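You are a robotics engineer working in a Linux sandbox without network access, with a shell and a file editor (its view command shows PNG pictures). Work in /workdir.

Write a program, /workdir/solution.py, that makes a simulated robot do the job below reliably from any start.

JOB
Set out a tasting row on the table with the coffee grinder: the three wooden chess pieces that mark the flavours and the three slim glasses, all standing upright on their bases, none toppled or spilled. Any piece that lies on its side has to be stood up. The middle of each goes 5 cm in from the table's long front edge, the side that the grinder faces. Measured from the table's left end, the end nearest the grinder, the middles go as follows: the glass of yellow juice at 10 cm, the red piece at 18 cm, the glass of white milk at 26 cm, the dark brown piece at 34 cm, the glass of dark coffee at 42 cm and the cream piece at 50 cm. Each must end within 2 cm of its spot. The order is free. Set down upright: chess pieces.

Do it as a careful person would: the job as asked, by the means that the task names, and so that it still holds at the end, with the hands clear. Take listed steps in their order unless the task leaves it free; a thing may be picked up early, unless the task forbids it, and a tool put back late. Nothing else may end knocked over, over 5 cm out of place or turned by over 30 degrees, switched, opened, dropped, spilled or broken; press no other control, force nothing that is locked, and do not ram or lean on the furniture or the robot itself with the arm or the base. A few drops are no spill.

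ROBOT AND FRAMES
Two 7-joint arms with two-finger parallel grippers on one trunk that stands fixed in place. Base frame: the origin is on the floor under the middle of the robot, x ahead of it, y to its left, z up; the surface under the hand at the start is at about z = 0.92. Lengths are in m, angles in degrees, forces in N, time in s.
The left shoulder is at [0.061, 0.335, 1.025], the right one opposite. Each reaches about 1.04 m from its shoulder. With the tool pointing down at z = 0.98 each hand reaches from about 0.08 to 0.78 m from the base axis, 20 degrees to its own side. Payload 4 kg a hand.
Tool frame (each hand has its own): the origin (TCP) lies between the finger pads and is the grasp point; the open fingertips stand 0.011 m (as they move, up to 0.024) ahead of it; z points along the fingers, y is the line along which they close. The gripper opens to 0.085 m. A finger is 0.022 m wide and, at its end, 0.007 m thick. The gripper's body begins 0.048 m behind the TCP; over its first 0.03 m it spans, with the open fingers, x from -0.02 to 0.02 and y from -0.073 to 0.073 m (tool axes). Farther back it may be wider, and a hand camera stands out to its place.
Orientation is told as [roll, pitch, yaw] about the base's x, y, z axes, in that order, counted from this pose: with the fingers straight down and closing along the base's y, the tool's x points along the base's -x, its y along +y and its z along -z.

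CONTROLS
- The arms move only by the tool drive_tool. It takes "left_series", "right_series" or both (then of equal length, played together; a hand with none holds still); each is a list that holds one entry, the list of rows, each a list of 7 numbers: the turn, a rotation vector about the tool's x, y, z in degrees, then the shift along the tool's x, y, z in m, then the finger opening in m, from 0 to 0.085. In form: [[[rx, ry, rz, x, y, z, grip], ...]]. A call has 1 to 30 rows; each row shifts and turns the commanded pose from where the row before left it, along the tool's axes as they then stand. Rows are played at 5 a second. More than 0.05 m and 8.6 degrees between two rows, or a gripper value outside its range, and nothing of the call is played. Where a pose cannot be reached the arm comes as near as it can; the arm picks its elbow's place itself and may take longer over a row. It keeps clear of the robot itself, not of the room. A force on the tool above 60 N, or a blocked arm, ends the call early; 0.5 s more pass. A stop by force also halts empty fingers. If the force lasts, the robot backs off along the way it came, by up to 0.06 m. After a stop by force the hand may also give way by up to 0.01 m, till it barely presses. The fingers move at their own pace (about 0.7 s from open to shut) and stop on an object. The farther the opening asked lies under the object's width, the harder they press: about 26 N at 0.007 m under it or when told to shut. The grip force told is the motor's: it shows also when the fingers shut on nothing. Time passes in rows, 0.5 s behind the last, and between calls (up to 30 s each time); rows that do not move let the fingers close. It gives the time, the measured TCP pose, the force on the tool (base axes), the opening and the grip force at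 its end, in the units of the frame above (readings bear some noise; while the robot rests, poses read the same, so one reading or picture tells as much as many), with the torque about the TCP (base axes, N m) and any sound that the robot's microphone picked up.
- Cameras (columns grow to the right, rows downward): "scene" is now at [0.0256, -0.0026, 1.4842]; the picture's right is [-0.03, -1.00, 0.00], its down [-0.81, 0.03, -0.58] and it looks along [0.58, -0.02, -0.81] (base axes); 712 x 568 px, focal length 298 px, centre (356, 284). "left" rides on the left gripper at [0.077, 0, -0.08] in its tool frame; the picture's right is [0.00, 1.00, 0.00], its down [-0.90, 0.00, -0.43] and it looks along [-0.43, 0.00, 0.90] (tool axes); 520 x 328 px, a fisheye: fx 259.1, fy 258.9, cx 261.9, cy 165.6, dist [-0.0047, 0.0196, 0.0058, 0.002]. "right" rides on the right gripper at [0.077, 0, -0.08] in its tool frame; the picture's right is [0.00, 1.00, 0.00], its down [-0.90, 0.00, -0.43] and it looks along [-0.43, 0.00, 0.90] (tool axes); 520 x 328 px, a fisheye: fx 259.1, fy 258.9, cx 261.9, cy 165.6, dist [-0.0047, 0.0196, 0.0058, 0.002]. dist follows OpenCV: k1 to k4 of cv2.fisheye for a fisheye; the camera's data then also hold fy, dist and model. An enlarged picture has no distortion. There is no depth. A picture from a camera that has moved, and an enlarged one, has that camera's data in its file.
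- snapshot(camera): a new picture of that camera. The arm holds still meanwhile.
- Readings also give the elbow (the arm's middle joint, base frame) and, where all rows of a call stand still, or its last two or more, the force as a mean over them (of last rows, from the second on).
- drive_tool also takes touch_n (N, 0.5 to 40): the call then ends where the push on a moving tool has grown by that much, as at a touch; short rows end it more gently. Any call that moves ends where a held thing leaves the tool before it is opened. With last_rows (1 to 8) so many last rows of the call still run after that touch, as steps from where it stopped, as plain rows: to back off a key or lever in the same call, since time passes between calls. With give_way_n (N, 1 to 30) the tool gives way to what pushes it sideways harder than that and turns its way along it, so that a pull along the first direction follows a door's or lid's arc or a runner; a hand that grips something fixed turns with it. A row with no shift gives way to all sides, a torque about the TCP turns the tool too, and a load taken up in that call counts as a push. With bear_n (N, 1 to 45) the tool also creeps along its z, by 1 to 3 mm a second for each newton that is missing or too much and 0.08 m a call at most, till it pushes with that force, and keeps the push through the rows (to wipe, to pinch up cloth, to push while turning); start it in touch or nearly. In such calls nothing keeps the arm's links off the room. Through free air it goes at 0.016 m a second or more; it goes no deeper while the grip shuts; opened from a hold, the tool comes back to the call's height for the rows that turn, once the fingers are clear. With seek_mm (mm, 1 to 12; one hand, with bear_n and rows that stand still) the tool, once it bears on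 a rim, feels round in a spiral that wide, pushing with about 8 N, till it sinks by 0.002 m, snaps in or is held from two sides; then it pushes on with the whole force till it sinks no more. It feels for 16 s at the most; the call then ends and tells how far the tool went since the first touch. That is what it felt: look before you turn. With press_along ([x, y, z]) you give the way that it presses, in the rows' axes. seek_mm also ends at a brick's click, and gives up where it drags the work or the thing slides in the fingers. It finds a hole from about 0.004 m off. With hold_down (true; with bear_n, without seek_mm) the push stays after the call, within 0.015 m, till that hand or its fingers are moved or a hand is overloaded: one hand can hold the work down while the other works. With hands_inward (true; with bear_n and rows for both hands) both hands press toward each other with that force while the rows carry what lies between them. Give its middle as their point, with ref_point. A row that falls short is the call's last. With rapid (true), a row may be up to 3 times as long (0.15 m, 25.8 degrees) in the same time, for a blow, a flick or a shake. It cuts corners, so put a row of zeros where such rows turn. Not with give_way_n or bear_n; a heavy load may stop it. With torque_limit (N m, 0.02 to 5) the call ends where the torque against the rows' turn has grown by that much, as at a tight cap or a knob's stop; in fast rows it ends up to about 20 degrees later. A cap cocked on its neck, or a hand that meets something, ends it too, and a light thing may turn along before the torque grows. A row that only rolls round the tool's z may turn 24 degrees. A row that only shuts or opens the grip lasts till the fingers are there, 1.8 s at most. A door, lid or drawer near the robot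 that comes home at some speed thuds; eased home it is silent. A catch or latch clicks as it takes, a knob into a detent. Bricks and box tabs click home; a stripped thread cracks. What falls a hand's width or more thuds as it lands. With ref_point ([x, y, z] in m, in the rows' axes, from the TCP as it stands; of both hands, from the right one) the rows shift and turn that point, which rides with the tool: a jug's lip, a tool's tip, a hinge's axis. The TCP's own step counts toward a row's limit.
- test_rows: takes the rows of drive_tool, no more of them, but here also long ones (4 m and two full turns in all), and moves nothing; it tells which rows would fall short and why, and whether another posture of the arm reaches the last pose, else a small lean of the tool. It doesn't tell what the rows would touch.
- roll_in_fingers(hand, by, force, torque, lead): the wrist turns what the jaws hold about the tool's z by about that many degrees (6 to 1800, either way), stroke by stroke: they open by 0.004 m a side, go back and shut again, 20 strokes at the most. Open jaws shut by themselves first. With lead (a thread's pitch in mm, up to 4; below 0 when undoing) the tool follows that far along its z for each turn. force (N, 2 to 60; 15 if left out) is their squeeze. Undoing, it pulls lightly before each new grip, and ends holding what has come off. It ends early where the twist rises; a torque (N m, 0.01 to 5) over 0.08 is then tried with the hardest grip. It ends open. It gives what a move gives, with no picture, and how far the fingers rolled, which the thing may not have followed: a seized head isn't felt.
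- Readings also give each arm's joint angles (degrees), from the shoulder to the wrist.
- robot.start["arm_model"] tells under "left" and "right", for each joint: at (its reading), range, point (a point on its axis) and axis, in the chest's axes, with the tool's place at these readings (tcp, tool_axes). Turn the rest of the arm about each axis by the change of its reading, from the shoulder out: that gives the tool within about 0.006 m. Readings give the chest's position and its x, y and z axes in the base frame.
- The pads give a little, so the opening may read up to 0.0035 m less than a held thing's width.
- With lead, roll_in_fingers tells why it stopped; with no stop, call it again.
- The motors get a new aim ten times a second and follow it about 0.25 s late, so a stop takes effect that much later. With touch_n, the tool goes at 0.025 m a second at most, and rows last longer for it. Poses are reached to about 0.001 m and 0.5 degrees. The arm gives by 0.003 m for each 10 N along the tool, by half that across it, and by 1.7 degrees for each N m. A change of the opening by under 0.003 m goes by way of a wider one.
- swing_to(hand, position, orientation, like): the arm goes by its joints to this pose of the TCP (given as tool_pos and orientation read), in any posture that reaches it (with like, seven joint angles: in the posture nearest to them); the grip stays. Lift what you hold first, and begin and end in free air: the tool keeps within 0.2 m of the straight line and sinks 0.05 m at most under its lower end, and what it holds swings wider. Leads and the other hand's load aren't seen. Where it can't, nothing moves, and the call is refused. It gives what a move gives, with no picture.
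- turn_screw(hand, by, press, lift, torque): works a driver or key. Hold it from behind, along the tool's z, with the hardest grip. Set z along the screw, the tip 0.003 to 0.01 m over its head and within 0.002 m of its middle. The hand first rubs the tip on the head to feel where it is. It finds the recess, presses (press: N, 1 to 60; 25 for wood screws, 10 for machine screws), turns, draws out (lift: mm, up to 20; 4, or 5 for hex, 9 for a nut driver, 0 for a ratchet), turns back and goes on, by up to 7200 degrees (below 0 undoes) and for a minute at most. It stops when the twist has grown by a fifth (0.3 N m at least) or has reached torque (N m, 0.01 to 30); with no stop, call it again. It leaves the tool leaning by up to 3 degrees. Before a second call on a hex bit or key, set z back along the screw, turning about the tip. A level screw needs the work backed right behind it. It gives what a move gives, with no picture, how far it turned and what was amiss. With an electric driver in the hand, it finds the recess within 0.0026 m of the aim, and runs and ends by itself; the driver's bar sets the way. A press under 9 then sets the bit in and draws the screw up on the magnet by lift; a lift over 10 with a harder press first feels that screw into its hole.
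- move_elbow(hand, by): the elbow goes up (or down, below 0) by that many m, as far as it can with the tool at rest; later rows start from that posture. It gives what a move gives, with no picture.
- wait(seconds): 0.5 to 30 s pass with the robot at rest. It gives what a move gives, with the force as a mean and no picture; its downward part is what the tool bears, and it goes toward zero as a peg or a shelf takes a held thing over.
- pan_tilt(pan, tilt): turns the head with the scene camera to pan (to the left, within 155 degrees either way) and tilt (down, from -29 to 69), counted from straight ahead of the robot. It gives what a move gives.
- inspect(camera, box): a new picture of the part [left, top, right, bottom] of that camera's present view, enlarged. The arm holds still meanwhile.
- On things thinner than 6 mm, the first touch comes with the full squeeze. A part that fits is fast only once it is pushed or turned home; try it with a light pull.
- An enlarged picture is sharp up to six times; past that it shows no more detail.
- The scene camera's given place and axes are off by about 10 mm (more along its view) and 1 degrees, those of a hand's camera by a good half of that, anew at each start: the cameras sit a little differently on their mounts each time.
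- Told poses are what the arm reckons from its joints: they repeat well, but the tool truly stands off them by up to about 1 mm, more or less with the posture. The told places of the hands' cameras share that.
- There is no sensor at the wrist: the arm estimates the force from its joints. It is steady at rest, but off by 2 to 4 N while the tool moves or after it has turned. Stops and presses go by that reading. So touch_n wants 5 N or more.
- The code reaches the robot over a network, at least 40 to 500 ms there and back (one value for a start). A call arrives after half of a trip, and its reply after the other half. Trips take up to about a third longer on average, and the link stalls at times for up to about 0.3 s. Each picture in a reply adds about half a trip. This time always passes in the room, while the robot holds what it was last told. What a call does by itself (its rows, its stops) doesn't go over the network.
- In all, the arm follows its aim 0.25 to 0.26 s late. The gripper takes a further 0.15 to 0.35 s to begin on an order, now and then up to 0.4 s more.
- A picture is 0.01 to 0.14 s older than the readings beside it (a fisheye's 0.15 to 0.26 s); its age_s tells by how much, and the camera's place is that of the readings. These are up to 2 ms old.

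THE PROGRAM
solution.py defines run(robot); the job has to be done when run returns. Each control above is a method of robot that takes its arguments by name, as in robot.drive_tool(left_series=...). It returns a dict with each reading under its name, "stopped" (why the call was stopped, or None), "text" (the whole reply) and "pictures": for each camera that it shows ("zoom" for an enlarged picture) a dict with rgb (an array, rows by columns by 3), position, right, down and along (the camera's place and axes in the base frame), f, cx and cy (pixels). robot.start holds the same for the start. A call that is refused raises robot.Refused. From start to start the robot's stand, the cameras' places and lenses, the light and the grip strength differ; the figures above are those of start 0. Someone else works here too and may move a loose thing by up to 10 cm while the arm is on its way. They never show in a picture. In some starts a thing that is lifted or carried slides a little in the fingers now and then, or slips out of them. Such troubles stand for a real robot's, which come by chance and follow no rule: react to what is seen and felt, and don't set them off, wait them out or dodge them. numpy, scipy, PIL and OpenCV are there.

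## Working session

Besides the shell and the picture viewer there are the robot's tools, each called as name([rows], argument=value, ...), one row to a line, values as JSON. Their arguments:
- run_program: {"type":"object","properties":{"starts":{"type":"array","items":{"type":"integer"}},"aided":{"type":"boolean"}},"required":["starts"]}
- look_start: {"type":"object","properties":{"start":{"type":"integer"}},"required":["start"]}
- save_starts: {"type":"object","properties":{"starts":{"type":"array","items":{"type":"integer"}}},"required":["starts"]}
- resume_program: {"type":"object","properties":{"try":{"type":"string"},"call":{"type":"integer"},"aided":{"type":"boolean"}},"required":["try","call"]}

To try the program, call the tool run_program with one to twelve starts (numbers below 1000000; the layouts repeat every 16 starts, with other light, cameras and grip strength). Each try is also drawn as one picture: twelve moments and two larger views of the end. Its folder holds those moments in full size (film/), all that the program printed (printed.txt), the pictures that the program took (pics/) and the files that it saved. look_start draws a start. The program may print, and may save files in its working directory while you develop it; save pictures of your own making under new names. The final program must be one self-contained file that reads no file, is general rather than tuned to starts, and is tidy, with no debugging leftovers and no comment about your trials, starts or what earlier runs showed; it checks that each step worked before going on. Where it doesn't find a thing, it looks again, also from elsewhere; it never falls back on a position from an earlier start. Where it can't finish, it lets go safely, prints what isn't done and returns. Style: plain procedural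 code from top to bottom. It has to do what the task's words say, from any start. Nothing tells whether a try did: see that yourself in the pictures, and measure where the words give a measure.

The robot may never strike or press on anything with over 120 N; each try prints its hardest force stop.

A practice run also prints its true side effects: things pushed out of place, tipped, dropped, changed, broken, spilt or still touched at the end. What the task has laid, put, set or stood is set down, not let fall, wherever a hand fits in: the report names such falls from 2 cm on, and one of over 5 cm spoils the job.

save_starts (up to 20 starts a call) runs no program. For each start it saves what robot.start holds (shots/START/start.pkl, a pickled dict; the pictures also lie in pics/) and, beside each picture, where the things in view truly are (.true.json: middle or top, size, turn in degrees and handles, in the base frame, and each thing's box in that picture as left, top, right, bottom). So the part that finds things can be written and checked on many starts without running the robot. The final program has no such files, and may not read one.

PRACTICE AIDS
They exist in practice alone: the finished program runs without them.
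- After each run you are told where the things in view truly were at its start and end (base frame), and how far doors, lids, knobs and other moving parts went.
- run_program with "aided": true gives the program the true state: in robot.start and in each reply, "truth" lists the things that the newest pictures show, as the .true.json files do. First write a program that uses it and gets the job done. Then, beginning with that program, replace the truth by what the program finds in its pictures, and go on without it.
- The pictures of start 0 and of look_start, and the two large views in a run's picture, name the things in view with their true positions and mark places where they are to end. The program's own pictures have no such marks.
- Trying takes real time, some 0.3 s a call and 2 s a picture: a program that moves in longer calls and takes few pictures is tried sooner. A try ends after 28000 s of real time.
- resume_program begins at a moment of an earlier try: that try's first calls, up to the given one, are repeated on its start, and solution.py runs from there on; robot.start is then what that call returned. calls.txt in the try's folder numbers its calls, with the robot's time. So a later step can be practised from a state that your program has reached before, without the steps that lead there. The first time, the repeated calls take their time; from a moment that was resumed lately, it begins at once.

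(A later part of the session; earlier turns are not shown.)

```bash
cd /workdir && wc -l src/* && cat src/a_head.py src/b_see.py
```

```text
   63 src/a_head.py
  326 src/b_see.py
  739 src/c_move.py
   69 src/z_debug.py
 1197 total
"""Sets out a tasting row of three glasses and three upright chess pieces.

The hand cameras measure the table and what stands on it, and the head camera
keeps track of the six things. Each is looked at closely, carried low to its
spot and set down by touch. A lying piece is taken by its collar and turned
upright; if the hand has no room for that, it is first laid in the open.

A thing's pose is (foot, axis): the middle of its base, and the way to its top.
A hand's pose is [x, y, z, heading, pitch]: the heading points to the camera's
side of the hand, and the pitch raises the fingers from straight down that way.
"""
from itertools import combinations, product
from types import SimpleNamespace

import cv2
import numpy as np
from scipy import ndimage
from scipy.optimize import least_squares, minimize
from scipy.spatial import cKDTree
from scipy.spatial.transform import Rotation

UP = np.array([0.0, 0.0, 1.0])
TABLE_Z = 0.92
WORK_LENGTH, WORK_DEPTH = 0.96, 0.46  # the stretch of the table up to the espresso machine

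ROW_DEPTH = 0.05
ROW = {"red": 0.18, "cream": 0.50, "dark": 0.34, "juice": 0.10, "milk": 0.26, "coffee": 0.42}
GLASSES = ("juice", "milk", "coffee")
TOLERANCE = 0.012

# Outlines as (height, radius); of a glass it is the drink that shows.
STEM = [(0, 10.8), (5, 11), (9.5, 10), (13, 7.3), (18, 4.6)]
BISHOP = np.array(STEM + [(28, 3.3), (30.5, 6.8), (36, 3.8), (40, 6.1), (43.5, 5.7), (47, 2.2), (50, 1.5)]) / 1000
QUEEN = np.array(STEM + [(31, 3.3), (33.5, 6.8), (37, 4), (43, 5.7), (47, 7), (51, 2.3), (54, 1.5)]) / 1000
DRINK = np.array([(14, 15.5), (24, 17.8), (34, 18.3), (46, 18)]) / 1000
GLASS = np.array([(0, 15), (15, 18), (30, 19.5), (45, 19.5), (60, 19), (75, 18), (88, 17), (98, 16)]) / 1000
OUTLINE = {"red": QUEEN, "cream": BISHOP, "dark": BISHOP, "juice": DRINK, "milk": DRINK, "coffee": DRINK}
COLLAR = 0.031
LYING_RISE = -5

# Ranges of log brightness, saturation and hue (degrees), relative to the table top's colour.
COLOUR = {
    "red": ((-9, 9), (0.55, 9), (-28, 0)),
    "cream": ((-0.7, 9), (0.13, 0.55), (41, 62)),
    "dark": ((-9, -0.15), (0.14, 0.85), (-5, 18)),
    "juice": ((-0.5, 9), (0.18, 9), (60, 85)),
    "milk": ((0.2, 1.2), (0.04, 0.13), (28, 80)),
    "coffee": ((-9, -0.35), (0.05, 0.7), (-60, 0)),
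    "edge band": ((-1.2, 9), (0.25, 9), (25, 65)),
}

SIDE = {"left": 1, "right": -1}
SHOULDER = np.array([0.061, 0.335, 1.025])
UPPER_ARM, FOREARM, HAND_LENGTH = 0.42, 0.314, 0.31
# Poses of the left hand with their postures; the right hand mirrors them.
PARKED = [0.24, 0.48, 1.16, 0, 0], [-40, -12, 0, 95, 0, 96, 40]
READY = [0.44, 0.24, 1.12, 0, 0], [14, 10, 0, 80, 0, 90, -14]
CARRY_HEIGHT = 0.012
HOVER_Z = TABLE_Z + 0.16


class Trouble(Exception):
    """A step did not work out."""


# ---------------------------------------------------------------- pictures

def direction(heading, rise=0.0):
    heading, rise = np.radians(heading), np.radians(rise)
    return np.array([np.cos(rise) * np.cos(heading), np.cos(rise) * np.sin(heading), np.sin(rise)])


def heading_of(vector):
    return np.degrees(np.arctan2(vector[1], vector[0]))


def rise_of(axis):
    return np.degrees(np.arcsin(np.clip(axis[2], -1, 1)))


def upright(pose):
    return pose[1][2] > 0.9


def grid(*ticks):
    return np.stack(np.meshgrid(*ticks, indexing="ij"), -1).reshape(-1, len(ticks))


def rings(outline, foot, axis, count=20):
    """Points on a turned shape, one ring for each entry of its outline."""
    across = np.linalg.svd(axis[None])[2][1:]
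    angles = np.linspace(0, 2 * np.pi, count, endpoint=False)
    circle = np.column_stack([np.cos(angles), np.sin(angles)]) @ across
    return foot + outline[:, :1, None] * axis + outline[:, 1:, None] * circle


def pinhole_view(picture):
    rgb, f = picture["rgb"], picture["f"]
    lens = np.array([[f, 0, picture["cx"]], [0, picture.get("fy", f), picture["cy"]], [0, 0, 1]])
    if "dist" in picture:
        plain = np.array([[f, 0, 340], [0, f, 210], [0, 0, 1]])
        rgb = cv2.fisheye.undistortImage(rgb, lens, np.array(picture["dist"], float),
                                         Knew=plain, new_size=(680, 420))
        lens = plain
    axes = np.column_stack([picture["right"], picture["down"], picture["along"]])
    return SimpleNamespace(rgb=rgb.astype(np.float32), lens=lens, axes=axes,
                           at=np.array(picture["position"], float), white=None)


def project(view, points):
    local = (points - view.at) @ view.axes @ view.lens.T
    return local[..., :2] / np.maximum(local[..., 2:], 1e-3)


def on_level(view, pixels, z):
    rays = np.insert(np.asarray(pixels, float), 2, 1, axis=-1) @ (view.axes @ np.linalg.inv(view.lens)).T
    return view.at + rays * ((z - view.at[2]) / rays[..., 2])[..., None]


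def in_view(view, points, border=0):
    pixels = project(view, points)
    return np.all((pixels > border) & (pixels < np.array(view.rgb.shape[1::-1]) - 1 - border), axis=-1)


def pixels_per_metre(view, point):
    return view.lens[0, 0] / max((point - view.at) @ view.axes[:, 2], 0.05)


def sample(image, pixels):
    return ndimage.map_coordinates(image, [pixels[..., 1], pixels[..., 0]], order=1)


def table_colour(views, points):
    """The median colour at points of the table top."""
    pixels = [project(view, points[in_view(view, points)]).astype(int) for view in views]
    return np.median(np.vstack([view.rgb[p[:, 1], p[:, 0]] for view, p in zip(views, pixels)]), axis=0)


def likeness(view, name):
    """How well each pixel fits a colour, from 0 to 1."""
    blur = 1.5 if name in GLASSES else 0.9
    logs = np.log(cv2.GaussianBlur(view.rgb, (0, 0), blur) / view.white + 0.04)
    reddish, yellowish = logs[..., 0] - logs[..., 1], logs[..., 1] - logs[..., 2]
    features = logs.mean(2), np.hypot(reddish, yellowish), np.degrees(np.arctan2(yellowish, reddish))
    fit = 1.0
    for value, (low, high), soft in zip(features, COLOUR[name], (0.2, 0.4 * COLOUR[name][1][0], 6)):
        fit = fit * np.clip(np.minimum(value - low, high - value) / soft + 0.5, 0, 1)
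    return fit.astype(np.float32)


def silhouette(view, name, foot, axis, origin, size):
    """The thing as it would show in a square window of the picture."""
    fine = 3 if size < 150 else 1
    pixels = (project(view, rings(OUTLINE[name], foot, axis)) - origin + 0.5) * fine - 0.5
    pixels = np.round(np.clip(pixels, -5000, 5000) * 16).astype(np.int32)
    mask = np.zeros((size * fine, size * fine), np.uint8)
    for pair in np.hstack([pixels[:-1], pixels[1:]]):
        cv2.fillConvexPoly(mask, cv2.convexHull(pair), 1, shift=4)
    return cv2.resize(mask.astype(np.float32), (size, size), interpolation=cv2.INTER_AREA)


def window(image, origin, size):
    return cv2.warpAffine(image, np.float32([[1, 0, -origin[0]], [0, 1, -origin[1]]]), (size, size))


def halo(mask, width):
    return cv2.dilate(mask, np.ones((2 * int(width) + 1,) * 2, np.uint8)) - mask


def middle(name, pose):
    return pose[0] + pose[1] * OUTLINE[name][[0, -1], 0].mean()


def resting_poses(name, place):
    """The ways in which the thing can rest on the table at that place."""
    poses = [(place, UP)]
    if name not in GLASSES:
        for heading in range(0, 360, 15):
            axis = direction(heading, LYING_RISE)
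            poses.append((place + UP * 0.0085 - axis * OUTLINE[name][-1, 0] / 2, axis))
    return poses


def search(view, name, places):
    """The best overlap of colour and outline within 4 cm of any of the places, and its pose."""
    colour = likeness(view, name)
    best = 0.0, None
    for place in places[in_view(view, places, -30)]:
        centre = middle(name, resting_poses(name, place)[-1])
        scale = pixels_per_metre(view, centre)
        size, reach = int(0.11 * scale), int(0.04 * scale)
        origin = np.round(project(view, centre)) - size // 2
        patch = window(colour, origin - reach, size + 2 * reach)
        if patch.sum() < (0.011 * scale) ** 2:
            continue
        for foot, axis in resting_poses(name, place):
            mask = silhouette(view, name, foot, axis, origin, size)
            inside = cv2.matchTemplate(patch, mask, cv2.TM_CCORR)
            around = cv2.matchTemplate(patch, halo(mask, 0.008 * scale), cv2.TM_CCORR)
            _, score, _, peak = cv2.minMaxLoc(inside / (mask.sum() + around + 1))
            if score > best[0]:
                moved = on_level(view, project(view, centre) + peak - reach, centre[2])
                best = score, (foot + moved - centre, axis)
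    return best


def refine(views, name, pose_of, spread, hidden=None):
    """Fits the numbers that pose_of turns into a pose; spread is how far each may be off zero."""
    spread = np.array(spread)
    centre = middle(name, pose_of(0 * spread))
    windows = []
    for view in views:
        scale = pixels_per_metre(view, centre)
        size = int(0.09 * scale)
        origin = np.round(project(view, centre)) - size // 2
        mask = silhouette(view, name, *pose_of(0 * spread), origin, size)
        colour = window(likeness(view, name), origin, size) * (mask + halo(mask, 0.008 * scale))
        shown = 1 if hidden is None else 1 - window(hidden, origin, size)
        windows.append((view, origin, size, colour * shown, shown))

    def overlap(numbers):
        scores = []
        for view, origin, size, colour, shown in windows:
            mask = silhouette(view, name, *pose_of(numbers * spread), origin, size) * shown
            both = (mask * colour).sum()
            scores.append(both / (mask.sum() + colour.sum() - both + 1))
        return np.mean(scores)

    numbers = 0 * spread
    for step in (0.7, -0.3):
        simplex = numbers + step * np.vstack([0 * spread, np.eye(len(spread))])
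        numbers = minimize(lambda n: 0.005 * n @ n - overlap(n), numbers, method="Nelder-Mead",
                           options=dict(initial_simplex=simplex, xatol=0.02, fatol=5e-4, maxfev=300)).x
    return overlap(numbers), pose_of(numbers * spread)


def refine_resting(views, name, pose):
    """Two views also tell whether a piece lies raised or propped on something."""
    foot, axis = pose
    centre = middle(name, pose)
    half = np.linalg.norm(centre - foot)

    def pose_of(numbers):
        x, y, turn, z, rise = np.pad(numbers, (0, 5 - len(numbers)))
        new_axis = direction(heading_of(axis) + turn, rise_of(axis) + rise)
        return centre + [x, y, z] - half * new_axis, new_axis

    free = 2 if upright(pose) else 3 if len(views) == 1 else 5
    return refine(views, name, pose_of, (0.006, 0.006, 12, 0.004, 5)[:free])


def find_rim(view, foot):
    """From above a glass's rim is a dark ring. Gives how much of it shows, and the pose."""
    grey = np.log(cv2.GaussianBlur(view.rgb.mean(2), (0, 0), 1.0) + 5)
    height, radius = GLASS[-1]
    circles = np.array([(height, radius + d) for d in (-0.003, -0.0007, 0.0016)])
    circles = rings(circles, np.zeros(3), UP, 32)
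    for reach, step in ((0.025, 0.0007), (0.001, 0.0002)):
        ticks = np.arange(-reach, reach, step)
        feet = foot + grid(ticks, ticks, [0])
        pixels = project(view, feet[:, None, None] + circles)
        inner, ring, outer = sample(grey, pixels).transpose(1, 0, 2)
        scores = np.clip((np.minimum(inner, outer) - ring) / 0.25, 0, 1).mean(1)
        foot = feet[np.argmax(scores)]
    return scores.max(), (foot, UP)


def finger_mask(view, opening, margin):
    """The part of a hand camera's picture that its own fingers cover."""
    position, axes = view.tool
    tip = 0.024 - 0.013 * (opening / 0.085) ** 2 + margin
    inner = opening / 2 - margin
    corners = np.vstack([grid([-0.011, 0.011], [inner, opening / 2 + 0.012], [tip, -0.027]),
                         grid([-0.02, 0.02], [inner + 0.01, 0.09], [-0.025, -0.06])])
    mask = np.zeros(view.rgb.shape[:2], np.float32)
    for mirror in ([1, 1, 1], [1, -1, 1]):
        pixels = project(view, position + (corners * mirror) @ axes.T)
        cv2.fillConvexPoly(mask, cv2.convexHull(np.round(pixels).astype(np.int32)), 1)
    return mask


def mount_offset(views, opening):
    """How far a hand's camera sits from its told place, from the edges of the open finger pads."""
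    grey = np.median([view.rgb.mean(2) for view in views], axis=0)
    grey = cv2.GaussianBlur(np.log(grey + 10), (0, 0), 0.8)
    edges = np.array([  # from, to, and the way from the dark side to the light side, in mm
        [(11, 1.2, -26), (11, 1.2, 9), (0, 1, 0)], [(-9, 0, 11), (9, 0, 11), (0, 0, 1)],
        [(-11, 0, -26), (-11, 0, 9), (0, -1, 0)], [(11, 1.5, -26.5), (11, 7, -26.5), (0, 0, 1)],
        [(11, 7.5, -26), (11, 7.5, -2), (0, -1, 0)]]) / 1000
    points = np.linspace(edges[:, 0], edges[:, 1], 8) + [0, opening / 2, 0]
    position, axes = views[-1].tool
    offset = np.zeros(3)
    for step, gap in ((0.002, 1.5), (0.0003, 0.6)):
        offsets = offset + grid(*[np.arange(-11, 12) * step] * 3)
        scores = 0
        for mirror in ([1, 1, 1], [1, -1, 1]):
            sides = np.stack([points + gap * edges[:, 2], points - gap * edges[:, 2]]) * mirror
            seen = position + (sides.reshape(2, 1, -1, 3) - offsets[:, None]) @ axes.T
            light, dark = sample(grey, project(views[-1], seen))
            scores = scores + np.tanh(3 * (light - dark)).mean(1)
        offset = offsets[np.argmax(scores)]
    return offset


def mount_turn(views):
    """How a hand's camera is turned on its mount, from features that its views share."""
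    sift = cv2.SIFT_create(contrastThreshold=0.015)
    features = []
    for view in views:
        keys, descriptors = sift.detectAndCompute(view.rgb.mean(2).astype(np.uint8), None)
        features.append((np.array([(*key.pt, 1) for key in keys]) @ np.linalg.inv(view.lens).T, descriptors))
    pairs = []
    for i, j in combinations(range(len(views)), 2):
        matches = cv2.BFMatcher().knnMatch(features[i][1], features[j][1], k=2)
        matches = [m for m, second in matches if m.distance < 0.7 * second.distance]
        rays = features[i][0][[m.queryIdx for m in matches]], features[j][0][[m.trainIdx for m in matches]]
        moving = np.linalg.norm(rays[0] - rays[1], axis=1) > 0.04
        pairs.append((views[i], views[j], rays[0][moving], rays[1][moving]))

    def misses(turn):
        turn_matrix = Rotation.from_rotvec(turn).as_matrix()
        angles = [0.1 * turn]
        for first, second, rays, other_rays in pairs:
            normals = np.cross(second.at - first.at, rays @ (first.axes @ turn_matrix).T)
            other_rays = other_rays @ (second.axes @ turn_matrix).T
            angles.append((normals * other_rays).sum(1) / np.linalg.norm(normals, axis=1))
        return np.concatenate(angles)

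    turn = np.zeros(3)
    for scale in (0.006, 0.0015):
        turn = least_squares(misses, turn, loss="cauchy", f_scale=scale, x_scale=0.01).x
    return Rotation.from_rotvec(turn).as_matrix()


def find_table(views, near, reach):
    """The table's front left corner and the heading of its depth, from its wooden edge band."""
    depths, lengths = np.arange(-reach, reach, 0.001), np.arange(-0.8, 0.3, 0.002)
    bands = [likeness(view, "edge band") for view in views]
    best = 0.0, None, None, None
    for heading in np.arange(-12, 12.01, 0.25):
        axes = np.array([direction(heading), direction(heading + 90)])
        points = (near + grid(depths, lengths[::5]) @ axes).reshape(len(depths), -1, 3)
        band = np.mean([sample(b, project(view, points)) for b, view in zip(bands, views)], axis=(0, 2))
        drop = -ndimage.gaussian_filter1d(band, 2, order=1)
        if drop.max() > best[0]:
            best = drop.max(), heading, axes, depths[np.argmax(drop)]
    _, heading, axes, depth = best
    if heading is None:
        return None
    points = (near + grid(depth + np.arange(-0.005, 0.002, 0.001), lengths) @ axes).reshape(-1, len(lengths), 3)
    band = np.max([sample(b, project(view, points)) for b, view in zip(bands, views)], axis=(0, 1))
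    end = np.argmax(np.cumsum(band - 0.4))
    if band[:end].sum() < 100 or end > len(lengths) - 10:
        return None
    return near + np.array([depth, lengths[end]]) @ axes, heading


def stereo_points(views):
    """Points on the edges of whatever rises from the table, by matching views level by level."""
    levels = TABLE_Z + np.r_[-0.9, -0.7, -0.5, -0.35, -0.25, -0.17, -0.11, -0.07, -0.04, -0.02,
                             np.arange(-0.008, 0.23, 0.004)]
    size = views[0].rgb.shape[1::-1]
    greys = [np.log(view.rgb.mean(2) + 15) for view in views]
    details = [np.tanh(8 * (cv2.GaussianBlur(g, (0, 0), 1) - cv2.GaussianBlur(g, (0, 0), 3))) for g in greys]
    usable = cv2.erode((np.max([v.rgb.max(2) for v in views], axis=0) > 5).astype(np.float32), np.ones((13, 13)))
    usable *= 1 - finger_mask(views[0], 0.085, 0.003)
    clouds = []
    for view, detail in zip(views, details):
        others = sorted(range(len(views)), key=lambda i: np.linalg.norm(views[i].at - view.at))[1:6]
        energy = cv2.blur(detail * detail, (7, 7))
        corners = np.float32([[200, 150], [480, 150], [480, 300], [200, 300]])
        best, best_level = np.zeros_like(detail), np.full_like(detail, TABLE_Z)
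        for level in levels:
            total, count = 0, 0
            for i in others:
                there = project(views[i], on_level(view, corners, level)).astype(np.float32)
                warp = cv2.getPerspectiveTransform(there, corners)
                other = cv2.warpPerspective(details[i] * usable, warp, size)
                total += 2 * cv2.blur(detail * other, (7, 7)) / (energy + cv2.blur(other * other, (7, 7)) + 0.02)
                count += (other != 0).astype(np.float32)
            score = total / np.maximum(count, 3)
            best_level[score > best] = level
            best = np.maximum(best, score)
        rows, columns = np.nonzero((best > 0.68) & (np.abs(detail) * usable > 0.2) & (best_level > TABLE_Z + 0.011))
        clouds.append(on_level(view, np.column_stack([columns, rows]), best_level[rows, columns]))
    points = np.vstack(clouds)
    support = sum(cKDTree(cloud).query(points, distance_upper_bound=0.004)[0] < 1 for cloud in clouds)
    points = points[support >= 3]
    return points[cKDTree(points).query(points, k=[40], distance_upper_bound=0.008)[0][:, 0] < 1]
```

```bash
cd /workdir && sed -n 1,420p src/c_move.py
```

```text
# ---------------------------------------------------------------- moving

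def tool_axes(poses):
    angles = np.asarray(poses, float)[..., 3:] * [1, -1]
    return Rotation.from_euler("ZY", angles, degrees=True).as_matrix() * [1, -1, -1]


def shifted(pose, shift):
    return pose + np.r_[shift, 0, 0]


def shoulder(hand):
    return SHOULDER * [1, SIDE[hand], 1]


def tool_frame(w, hand):
    turn = Rotation.from_euler("xyz", w.read[hand + "_orientation"], degrees=True)
    return np.array(w.read[hand + "_tool_pos"]), turn.as_matrix() * [-1, 1, -1]


def hand_pose(w, hand):
    """The measured pose, its heading within half a turn of the way the arm points."""
    position, axes = tool_frame(w, hand)
    bearing = heading_of(position - shoulder(hand))
    heading = bearing + (heading_of(axes[:, 1]) + 90 - bearing + 180) % 360 - 180
    return np.r_[position, heading, np.degrees(np.arctan2(axes[2, 0], -axes[2, 2]))]


def between(keys, step, turn):
    """Poses from the first key through the others, in even steps."""
    poses = [keys[0]]
    for start, end in zip(keys, keys[1:]):
        change = np.subtract(end, start)
        count = int(max(np.linalg.norm(change[:3]) / step, np.linalg.norm(change[3:]) / turn)) + 1
        poses.extend(np.linspace(start, end, count + 1)[1:])
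    return np.array(poses)


def series(w, hand, poses):
    position, axes = tool_frame(w, hand)
    rows = []
    for pose in poses:
        turn = Rotation.from_matrix(axes.T @ tool_axes(pose)).as_rotvec(degrees=True)
        rows.append(np.r_[turn, (pose[:3] - position) @ axes, w.grip[hand]].tolist())
        position, axes = pose[:3], tool_axes(pose)
    return {hand + "_series": [rows]}


def glide(w, hand, keys, step=0.035, turn=7, **guard):
    """Moves through the poses; false if the move was stopped on the way."""
    poses = between([hand_pose(w, hand), *keys], step, turn)
    for part in np.array_split(poses, -(-len(poses) // 26)):
        lead_in = between([hand_pose(w, hand), part[0]], 0.04, 7.5)[1:]
        reply = w.robot.drive_tool(**series(w, hand, [*lead_in, *part[1:]][:30]), **guard)
        w.read.update(reply)
        if reply["stopped"]:
            return False
    return True


def arrived(w, hand, pose):
    position, axes = tool_frame(w, hand)
    return (np.linalg.norm(position - pose[:3]) < 0.008
            and Rotation.from_matrix(axes.T @ tool_axes(pose)).magnitude() < np.radians(5))


def set_grip(w, hand, opening):
    w.grip[hand] = opening
    w.read.update(w.robot.drive_tool(**{hand + "_series": [[[0, 0, 0, 0, 0, 0, opening]]]}))


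def swing(w, hand, pose, posture):
    """Goes through free air to the pose, in that posture if there is a way to it."""
    orientation = Rotation.from_matrix(tool_axes(pose) * [-1, 1, -1]).as_euler("xyz", degrees=True)
    try:
        w.read.update(w.robot.swing_to(hand=hand, position=pose[:3].tolist(),
                                       orientation=orientation.tolist(), like=posture))
    except w.robot.Refused:
        glide(w, hand, [pose])


def mirrored(hand, station):
    return np.array(station[0]) * [1, SIDE[hand], 1, 1, 1]


def go_to(w, hand, station):
    swing(w, hand, mirrored(hand, station), station[1])


def withdraw(w, hand):
    """Raises the empty hand clear of everything and parks it."""
    pose = hand_pose(w, hand)
    pose[2] = max(pose[2], HOVER_Z)
    glide(w, hand, [pose])
    if w.read[hand + "_joint angles"][5] < 0:
        # A wrist bent upward comes back through its straight position in line with the arm.
        bearing = heading_of(pose[:3] - shoulder(hand))
        ahead = (shoulder(hand) + 0.57 * direction(bearing))[:2]
        glide(w, hand, [np.r_[ahead, HOVER_Z + 0.04, bearing, pose[4]]])
        swing(w, hand, np.r_[ahead, HOVER_Z + 0.04, bearing, 15], [float(-SIDE[hand] * bearing), 20, 0, 75, 0, 70, 0])
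    glide(w, hand, [mirrored(hand, READY)])
    go_to(w, hand, PARKED)


def lower_to_touch(w, hand, expected_z):
    """Lowers what is held until it bears on something; an early touch has to repeat to count."""
    for _ in range(6):
        pose = hand_pose(w, hand)
        goal = np.r_[pose[:2], min(expected_z, pose[2]) - 0.007, pose[3:]]
        if glide(w, hand, [goal], step=0.002, touch_n=5):
            return False
        z = hand_pose(w, hand)[2]
        if z < expected_z + 0.003 or pose[2] - z < 0.0015:
            return True
    return False


# ---------------------------------------------------------------- looking

def on_table(w, length, depth):
    """The point that far from the table's left end and that far in from its front edge."""
    return (w.corner + np.multiply.outer(depth, direction(w.heading))
            + np.multiply.outer(length, direction(w.heading - 90)))


def table_coordinates(w, points):
    return (points - w.corner) @ direction(w.heading - 90), (points - w.corner) @ direction(w.heading)


def spot(w, name):
    return on_table(w, ROW[name], ROW_DEPTH)


def correct(view, offset, turn):
    view.at = view.at + view.tool[1] @ offset
    view.axes = view.axes @ turn


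def calibrate(w, camera, views, offset=np.zeros(3), turn=np.eye(3)):
    """Adds a correction of the camera's mount, for these views and for all later ones."""
    w.cameras[camera].offset += offset
    w.cameras[camera].turn = w.cameras[camera].turn @ turn
    for view in views:
        correct(view, offset, turn)


def view_from(w, camera, reply):
    picture = next(iter(reply["pictures"].values()))
    view = pinhole_view(picture)
    view.tool = tool_frame(w, camera) if camera in SIDE else (view.at, np.eye(3))
    view.white = w.cameras[camera].white
    correct(view, w.cameras[camera].offset, w.cameras[camera].turn)
    return view


def look(w, camera):
    w.read.update(w.robot.wait(seconds=0.5))
    return view_from(w, camera, w.robot.snapshot(camera=camera))


def look_at(w, camera, point, radius):
    """An enlarged view of what lies within the radius of a point."""
    lens = w.robot.start["pictures"][camera]
    if camera in SIDE:
        w.read.update(w.robot.wait(seconds=0.5))
        position, axes = tool_frame(w, camera)
        point = (point - position) @ axes
    mount = w.cameras[camera]
    local = (point - mount.at - mount.offset) @ mount.axes
    distance = local[2]
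    if "dist" in lens:
        distance = np.linalg.norm(local) * np.sinc(np.arccos(local[2] / np.linalg.norm(local)) / np.pi)
    size = np.array(lens["rgb"].shape[1::-1])
    half = min(lens["f"] * radius / distance, size[1] / 2)
    centre = np.clip([lens["cx"], lens["cy"]] + lens["f"] * local[:2] / distance, half, size - half)
    box = np.r_[centre - half, centre + half].astype(int).tolist()
    return view_from(w, camera, w.robot.inspect(camera=camera, box=box))


def head_views(w):
    return [look_at(w, "scene", on_table(w, length, 0.15), 0.27) for length in (0.25, 0.72)]


def find_thing(w, views, name, least=0.45):
    """The thing's pose, sought first where it was last seen and then all over the table."""
    everywhere = on_table(w, *grid(np.arange(0.03, WORK_LENGTH, 0.06), np.arange(0.03, 0.4, 0.06)).T)
    stages = [(everywhere, least)]
    if name in w.things:
        stages.insert(0, (np.r_[middle(name, w.things[name])[:2], TABLE_Z][None], 0.55))
    for places, needed in stages:
        results = [(*search(view, name, places), view) for view in views]
        score, pose, view = max(results, key=lambda result: result[0])
        if score > needed:
            return refine_resting([view], name, pose)[1]
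    return None


def find_things(w, views, names, least=0.45):
    poses = {name: find_thing(w, views, name, least) for name in names}
    return {name: pose for name, pose in poses.items() if pose is not None}


def sight_table(w):
    """A first measure of the table, with the head camera."""
    for pan, tilt in ((0, 45), (15, 40), (-10, 55)):
        w.read.update(w.robot.pan_tilt(pan=pan, tilt=tilt))
        view = look(w, "scene")
        ahead = grid(np.arange(0.45, 0.7, 0.01), np.arange(-0.3, 0.3, 0.01), [TABLE_Z])
        view.white = table_colour([view], ahead)
        table = find_table([view], np.array([0.42, 0.45, TABLE_Z]), 0.2)
        if table:
            w.corner, w.heading = table
            head = w.cameras["scene"]
            head.at, head.axes, head.white = view.at, view.axes, view.white
            return
    raise Trouble("the table's front edge was not found")


def lookout(w, length, stance):
    depth, height, pitch = ((-0.10, 0.20, 36), (0.03, 0.22, 48), (-0.02, 0.28, 46))[stance % 3]
    return np.r_[on_table(w, length, depth) + UP * height, w.heading, pitch]


def survey(w, hand, lengths):
    """Views from along the table's front edge; they also calibrate the hand's camera."""
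    views = []
    for stance, length in enumerate(lengths):
        glide(w, hand, [lookout(w, length, stance)])
        views.append(look(w, hand))
    withdraw(w, hand)
    for _ in range(2):
        calibrate(w, hand, views, offset=mount_offset(views, w.read[hand + "_grip_width"]))
        calibrate(w, hand, views, turn=mount_turn(views))
    top = on_table(w, *grid(np.arange(0.03, 0.6, 0.01), np.arange(0.03, 0.25, 0.01)).T)
    w.cameras[hand].white = table_colour(views, top)
    for view in views:
        view.white = w.cameras[hand].white
    return views


def align_head(w, view, seen, measured):
    """Corrects the head camera so that points it has seen fall where the hands measured them."""
    def misses(numbers):
        trial = SimpleNamespace(**vars(view))
        correct(trial, numbers[:3] * 0.012, Rotation.from_rotvec(numbers[3:], degrees=True).as_matrix())
        return (project(trial, np.array(measured)) - project(view, np.array(seen))).ravel() / 2

    numbers = least_squares(lambda n: np.r_[misses(n), 0.5 * n], np.zeros(6), loss="soft_l1").x
    calibrate(w, "scene", [], numbers[:3] * 0.012, Rotation.from_rotvec(numbers[3:], degrees=True).as_matrix())


def body(name):
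    return GLASS if name in GLASSES else OUTLINE[name]


def obstacle_columns(w, points, things):
    """Fills the room under the points, leaving out those that belong to the six things."""
    length, depth = table_coordinates(w, points)
    points = points[(length > 0.02) & (length < WORK_LENGTH + 0.1) & (depth > 0.01) & (depth < WORK_DEPTH)]
    for name, pose in things:
        footprint = cKDTree(rings(body(name), *pose).reshape(-1, 3)[:, :2])
        points = points[footprint.query(points[:, :2])[0] > 0.016]
    cells, index = np.unique(np.round(points[:, :2] / 0.005), axis=0, return_inverse=True)
    tops = np.zeros(len(cells))
    np.maximum.at(tops, index.ravel(), points[:, 2])
    tops[tops > TABLE_Z + 0.125] = TABLE_Z + 0.45  # machines go on upward, out of the pictures
    return np.vstack([np.empty((0, 3))] + [grid([x], [y], np.arange(top, TABLE_Z, -0.01))
                                          for (x, y), top in zip(cells * 0.005, tops)])


def measure_scene(w):
    """Measures the table, the cameras' mounts and the obstacles."""
    for hand in SIDE:
        go_to(w, hand, PARKED)
    sight_table(w)
    overhead = head_views(w)
    sighted = find_things(w, overhead, ROW)
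    seen = [on_table(w, length, 0) for length in (0, 0.3)]
    left = survey(w, "left", np.linspace(0.04, 0.46, 9))
    right = survey(w, "right", np.linspace(0.82, 0.48, 9))
    table = find_table(left[::3], w.corner, 0.06)
    if not table:
        raise Trouble("the hand camera did not find the table's corner")
    w.corner, w.heading = table
    measured = [on_table(w, length, 0) for length in (0, 0.3)]
    for name, pose in sighted.items():
        centre = middle(name, pose)
        view = min(left + right, key=lambda v: np.linalg.norm(v.at - centre))
        score, closer = search(view, name, np.r_[centre[:2], TABLE_Z][None])
        if score > 0.45:
            w.things[name] = refine_resting([view], name, closer)[1]
            seen.append(centre)
            measured.append(middle(name, w.things[name]))
    align_head(w, overhead[0], seen, measured)
    surveyed = list(w.things.items())
    points = np.vstack([stereo_points(left), stereo_points(right)])
    take_stock(w)
    w.obstacles = obstacle_columns(w, points, surveyed + list(w.things.items()))


def take_stock(w):
    """Finds all six things anew; what the head does not see, the hands look for."""
    found = find_things(w, head_views(w), ROW)
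    for hand, lengths in (("right", (0.8, 0.65, 0.5)), ("left", (0.1, 0.25, 0.4))):
        if len(found) == len(ROW):
            break
        set_grip(w, hand, 0.085)
        for length, stance in product(lengths, (0, 1)):
            if len(found) < len(ROW):
                glide(w, hand, [lookout(w, length, stance)])
                view = look_at(w, hand, on_table(w, length, 0.08 + 0.14 * stance), 0.2)
                found.update(find_things(w, [view], [name for name in ROW if name not in found]))
        withdraw(w, hand)
    w.things.update(found)
    w.missing = [name for name in ROW if name not in found]


def look_closely(w, hand, name):
    """The thing's pose from straight above, and the view that showed it."""
    centre = middle(name, w.things[name])
    for radius in (0.07, 0.16):
        view = look_at(w, hand, centre, radius)
        pose = find_thing(w, [view], name, 0.4)
        if pose and name in GLASSES:
            rim, rim_pose = find_rim(view, pose[0])
            pose = rim_pose if rim > 0.4 else pose
        if pose and in_view(view, rings(OUTLINE[name], *pose)).all():
            return pose, view
    raise Trouble("it is not where it was last seen")


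def turn_in_fingers(w, hand, name, held):
    """By how many degrees a held piece has turned about the line between the pads."""
    view = look_at(w, hand, middle(name, to_world(held, *tool_frame(w, hand))), 0.05)
    collar = held[0] + COLLAR * held[1]

    def pose_of(numbers):
        axis = Rotation.from_euler("y", numbers[3], degrees=True).apply(held[1])
        return to_world((collar + numbers[:3] - COLLAR * axis, axis), *view.tool)

    hidden = finger_mask(view, w.read[hand + "_grip_width"], 0)
    axis = to_tool(refine([view], name, pose_of, (0.004, 0.001, 0.004, 12), hidden)[1], *view.tool)[1]
    return standing_pitch(axis) - standing_pitch(held[1])


# ---------------------------------------------------------------- planning

def to_tool(pose, position, axes):
    return (pose[0] - position) @ axes, pose[1] @ axes


def to_world(held, position, axes):
    return position + axes @ held[0], axes @ held[1]


def standing_pitch(axis):
    """The pitch at which a thing stands upright that has this axis in the tool frame."""
    return np.degrees(np.arctan2(axis[0], -axis[2]))


def hand_spheres(opening):
    """The hand, its camera and the wrist as spheres (x, y, z, radius) in the tool frame."""
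    half = opening / 2
    side = [(x, half + 0.004, z, 0.006) for x in (-0.006, 0.006) for z in (0.018, 0.008, -0.002)]
    side += [(0, half + 0.011, -0.016, 0.013), (0, half + 0.02, -0.034, 0.017), (0, 0.022, -0.066, 0.02),
             (0, 0.04 + half / 3, -0.06, 0.02), (0, 0.045, -0.088, 0.022), (0.055, 0.025, -0.155, 0.027)]
    centre = [(0.081, 0, -0.09, 0.029), (0, 0, -0.105, 0.038)]
    centre += [(0, 0, -z, 0.046) for z in (0.15, 0.19, 0.23, 0.27, 0.31)]
    return np.vstack([side, np.array(side) * [1, -1, 1, 1], centre])


def load_spheres(name, held):
    return np.column_stack([held[0] + body(name)[:, :1] * held[1], body(name)[:, 1]])


def surroundings(w, name):
    others = [rings(body(other), *pose).reshape(-1, 3) for other, pose in w.things.items() if other != name]
    return cKDTree(np.vstack([w.obstacles, *others]))


def carried(poses, points):
    return poses[:, None, :3] + np.einsum("nij,kj->nki", tool_axes(poses), points)


def gaps(w, around, poses, spheres):
    """For each pose, the least room between the spheres and their surroundings."""
    centres, radii = carried(poses, spheres[:, :3]), spheres[:, 3]
    room = np.column_stack([around.query(centres[:, i], distance_upper_bound=radius + 0.025)[0]
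                            for i, radius in enumerate(radii)])
    length, depth = table_coordinates(w, centres)
    to_machine = np.hypot(np.maximum(WORK_LENGTH - length, 0), np.maximum(0.08 - depth, 0))
    to_table = np.hypot(centres[..., 2] - TABLE_Z, np.minimum(depth, 0)) + 0.004
    to_table[:, spheres[:, 2] > -0.05] = np.inf  # fingers and load are meant to come down to it
    return (np.minimum.reduce([room, to_machine, to_table, WORK_DEPTH - depth]) - radii).min(1)


def tightness(gap):
    """A cost that is nothing with 2 cm of room, 4 at a touch and steep beyond."""
    return 4 * np.maximum(1 - gap / 0.02, 0) ** 3


def strain(hand, poses):
    """A cost for each pose that rises toward the limits of the arm, with its elbow up."""
    pointing = tool_axes(poses)[:, :, 2]
    reach = poses[:, :3] - HAND_LENGTH * pointing - shoulder(hand)
    span = np.linalg.norm(reach, axis=1)
    forward = reach / span[:, None]
    upward = UP - forward * forward[:, 2:]
    upward /= np.linalg.norm(upward, axis=1, keepdims=True)
    dip = np.arccos(np.clip((FOREARM ** 2 + span ** 2 - UPPER_ARM ** 2) / (2 * FOREARM * span), -1, 1))[:, None]
    bend = np.degrees(np.arccos(np.clip(((np.cos(dip) * forward - np.sin(dip) * upward) * pointing).sum(1), -1, 1)))
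    twist = np.abs(poses[:, 3] - heading_of((poses[:, :3] - shoulder(hand)).T))
    shares = np.maximum([(0.31 - span) / 0.055, (span - 0.66) / 0.065, (bend - 100) / 17, (twist - 160) / 15], 0)
    return np.where(shares.max(0) < 1, (shares ** 2).sum(0), np.inf)


def grasp_pose(name, pose, heading, pitch):
    """Standing things are taken high up, lying pieces by the collar, with the heading along them."""
```

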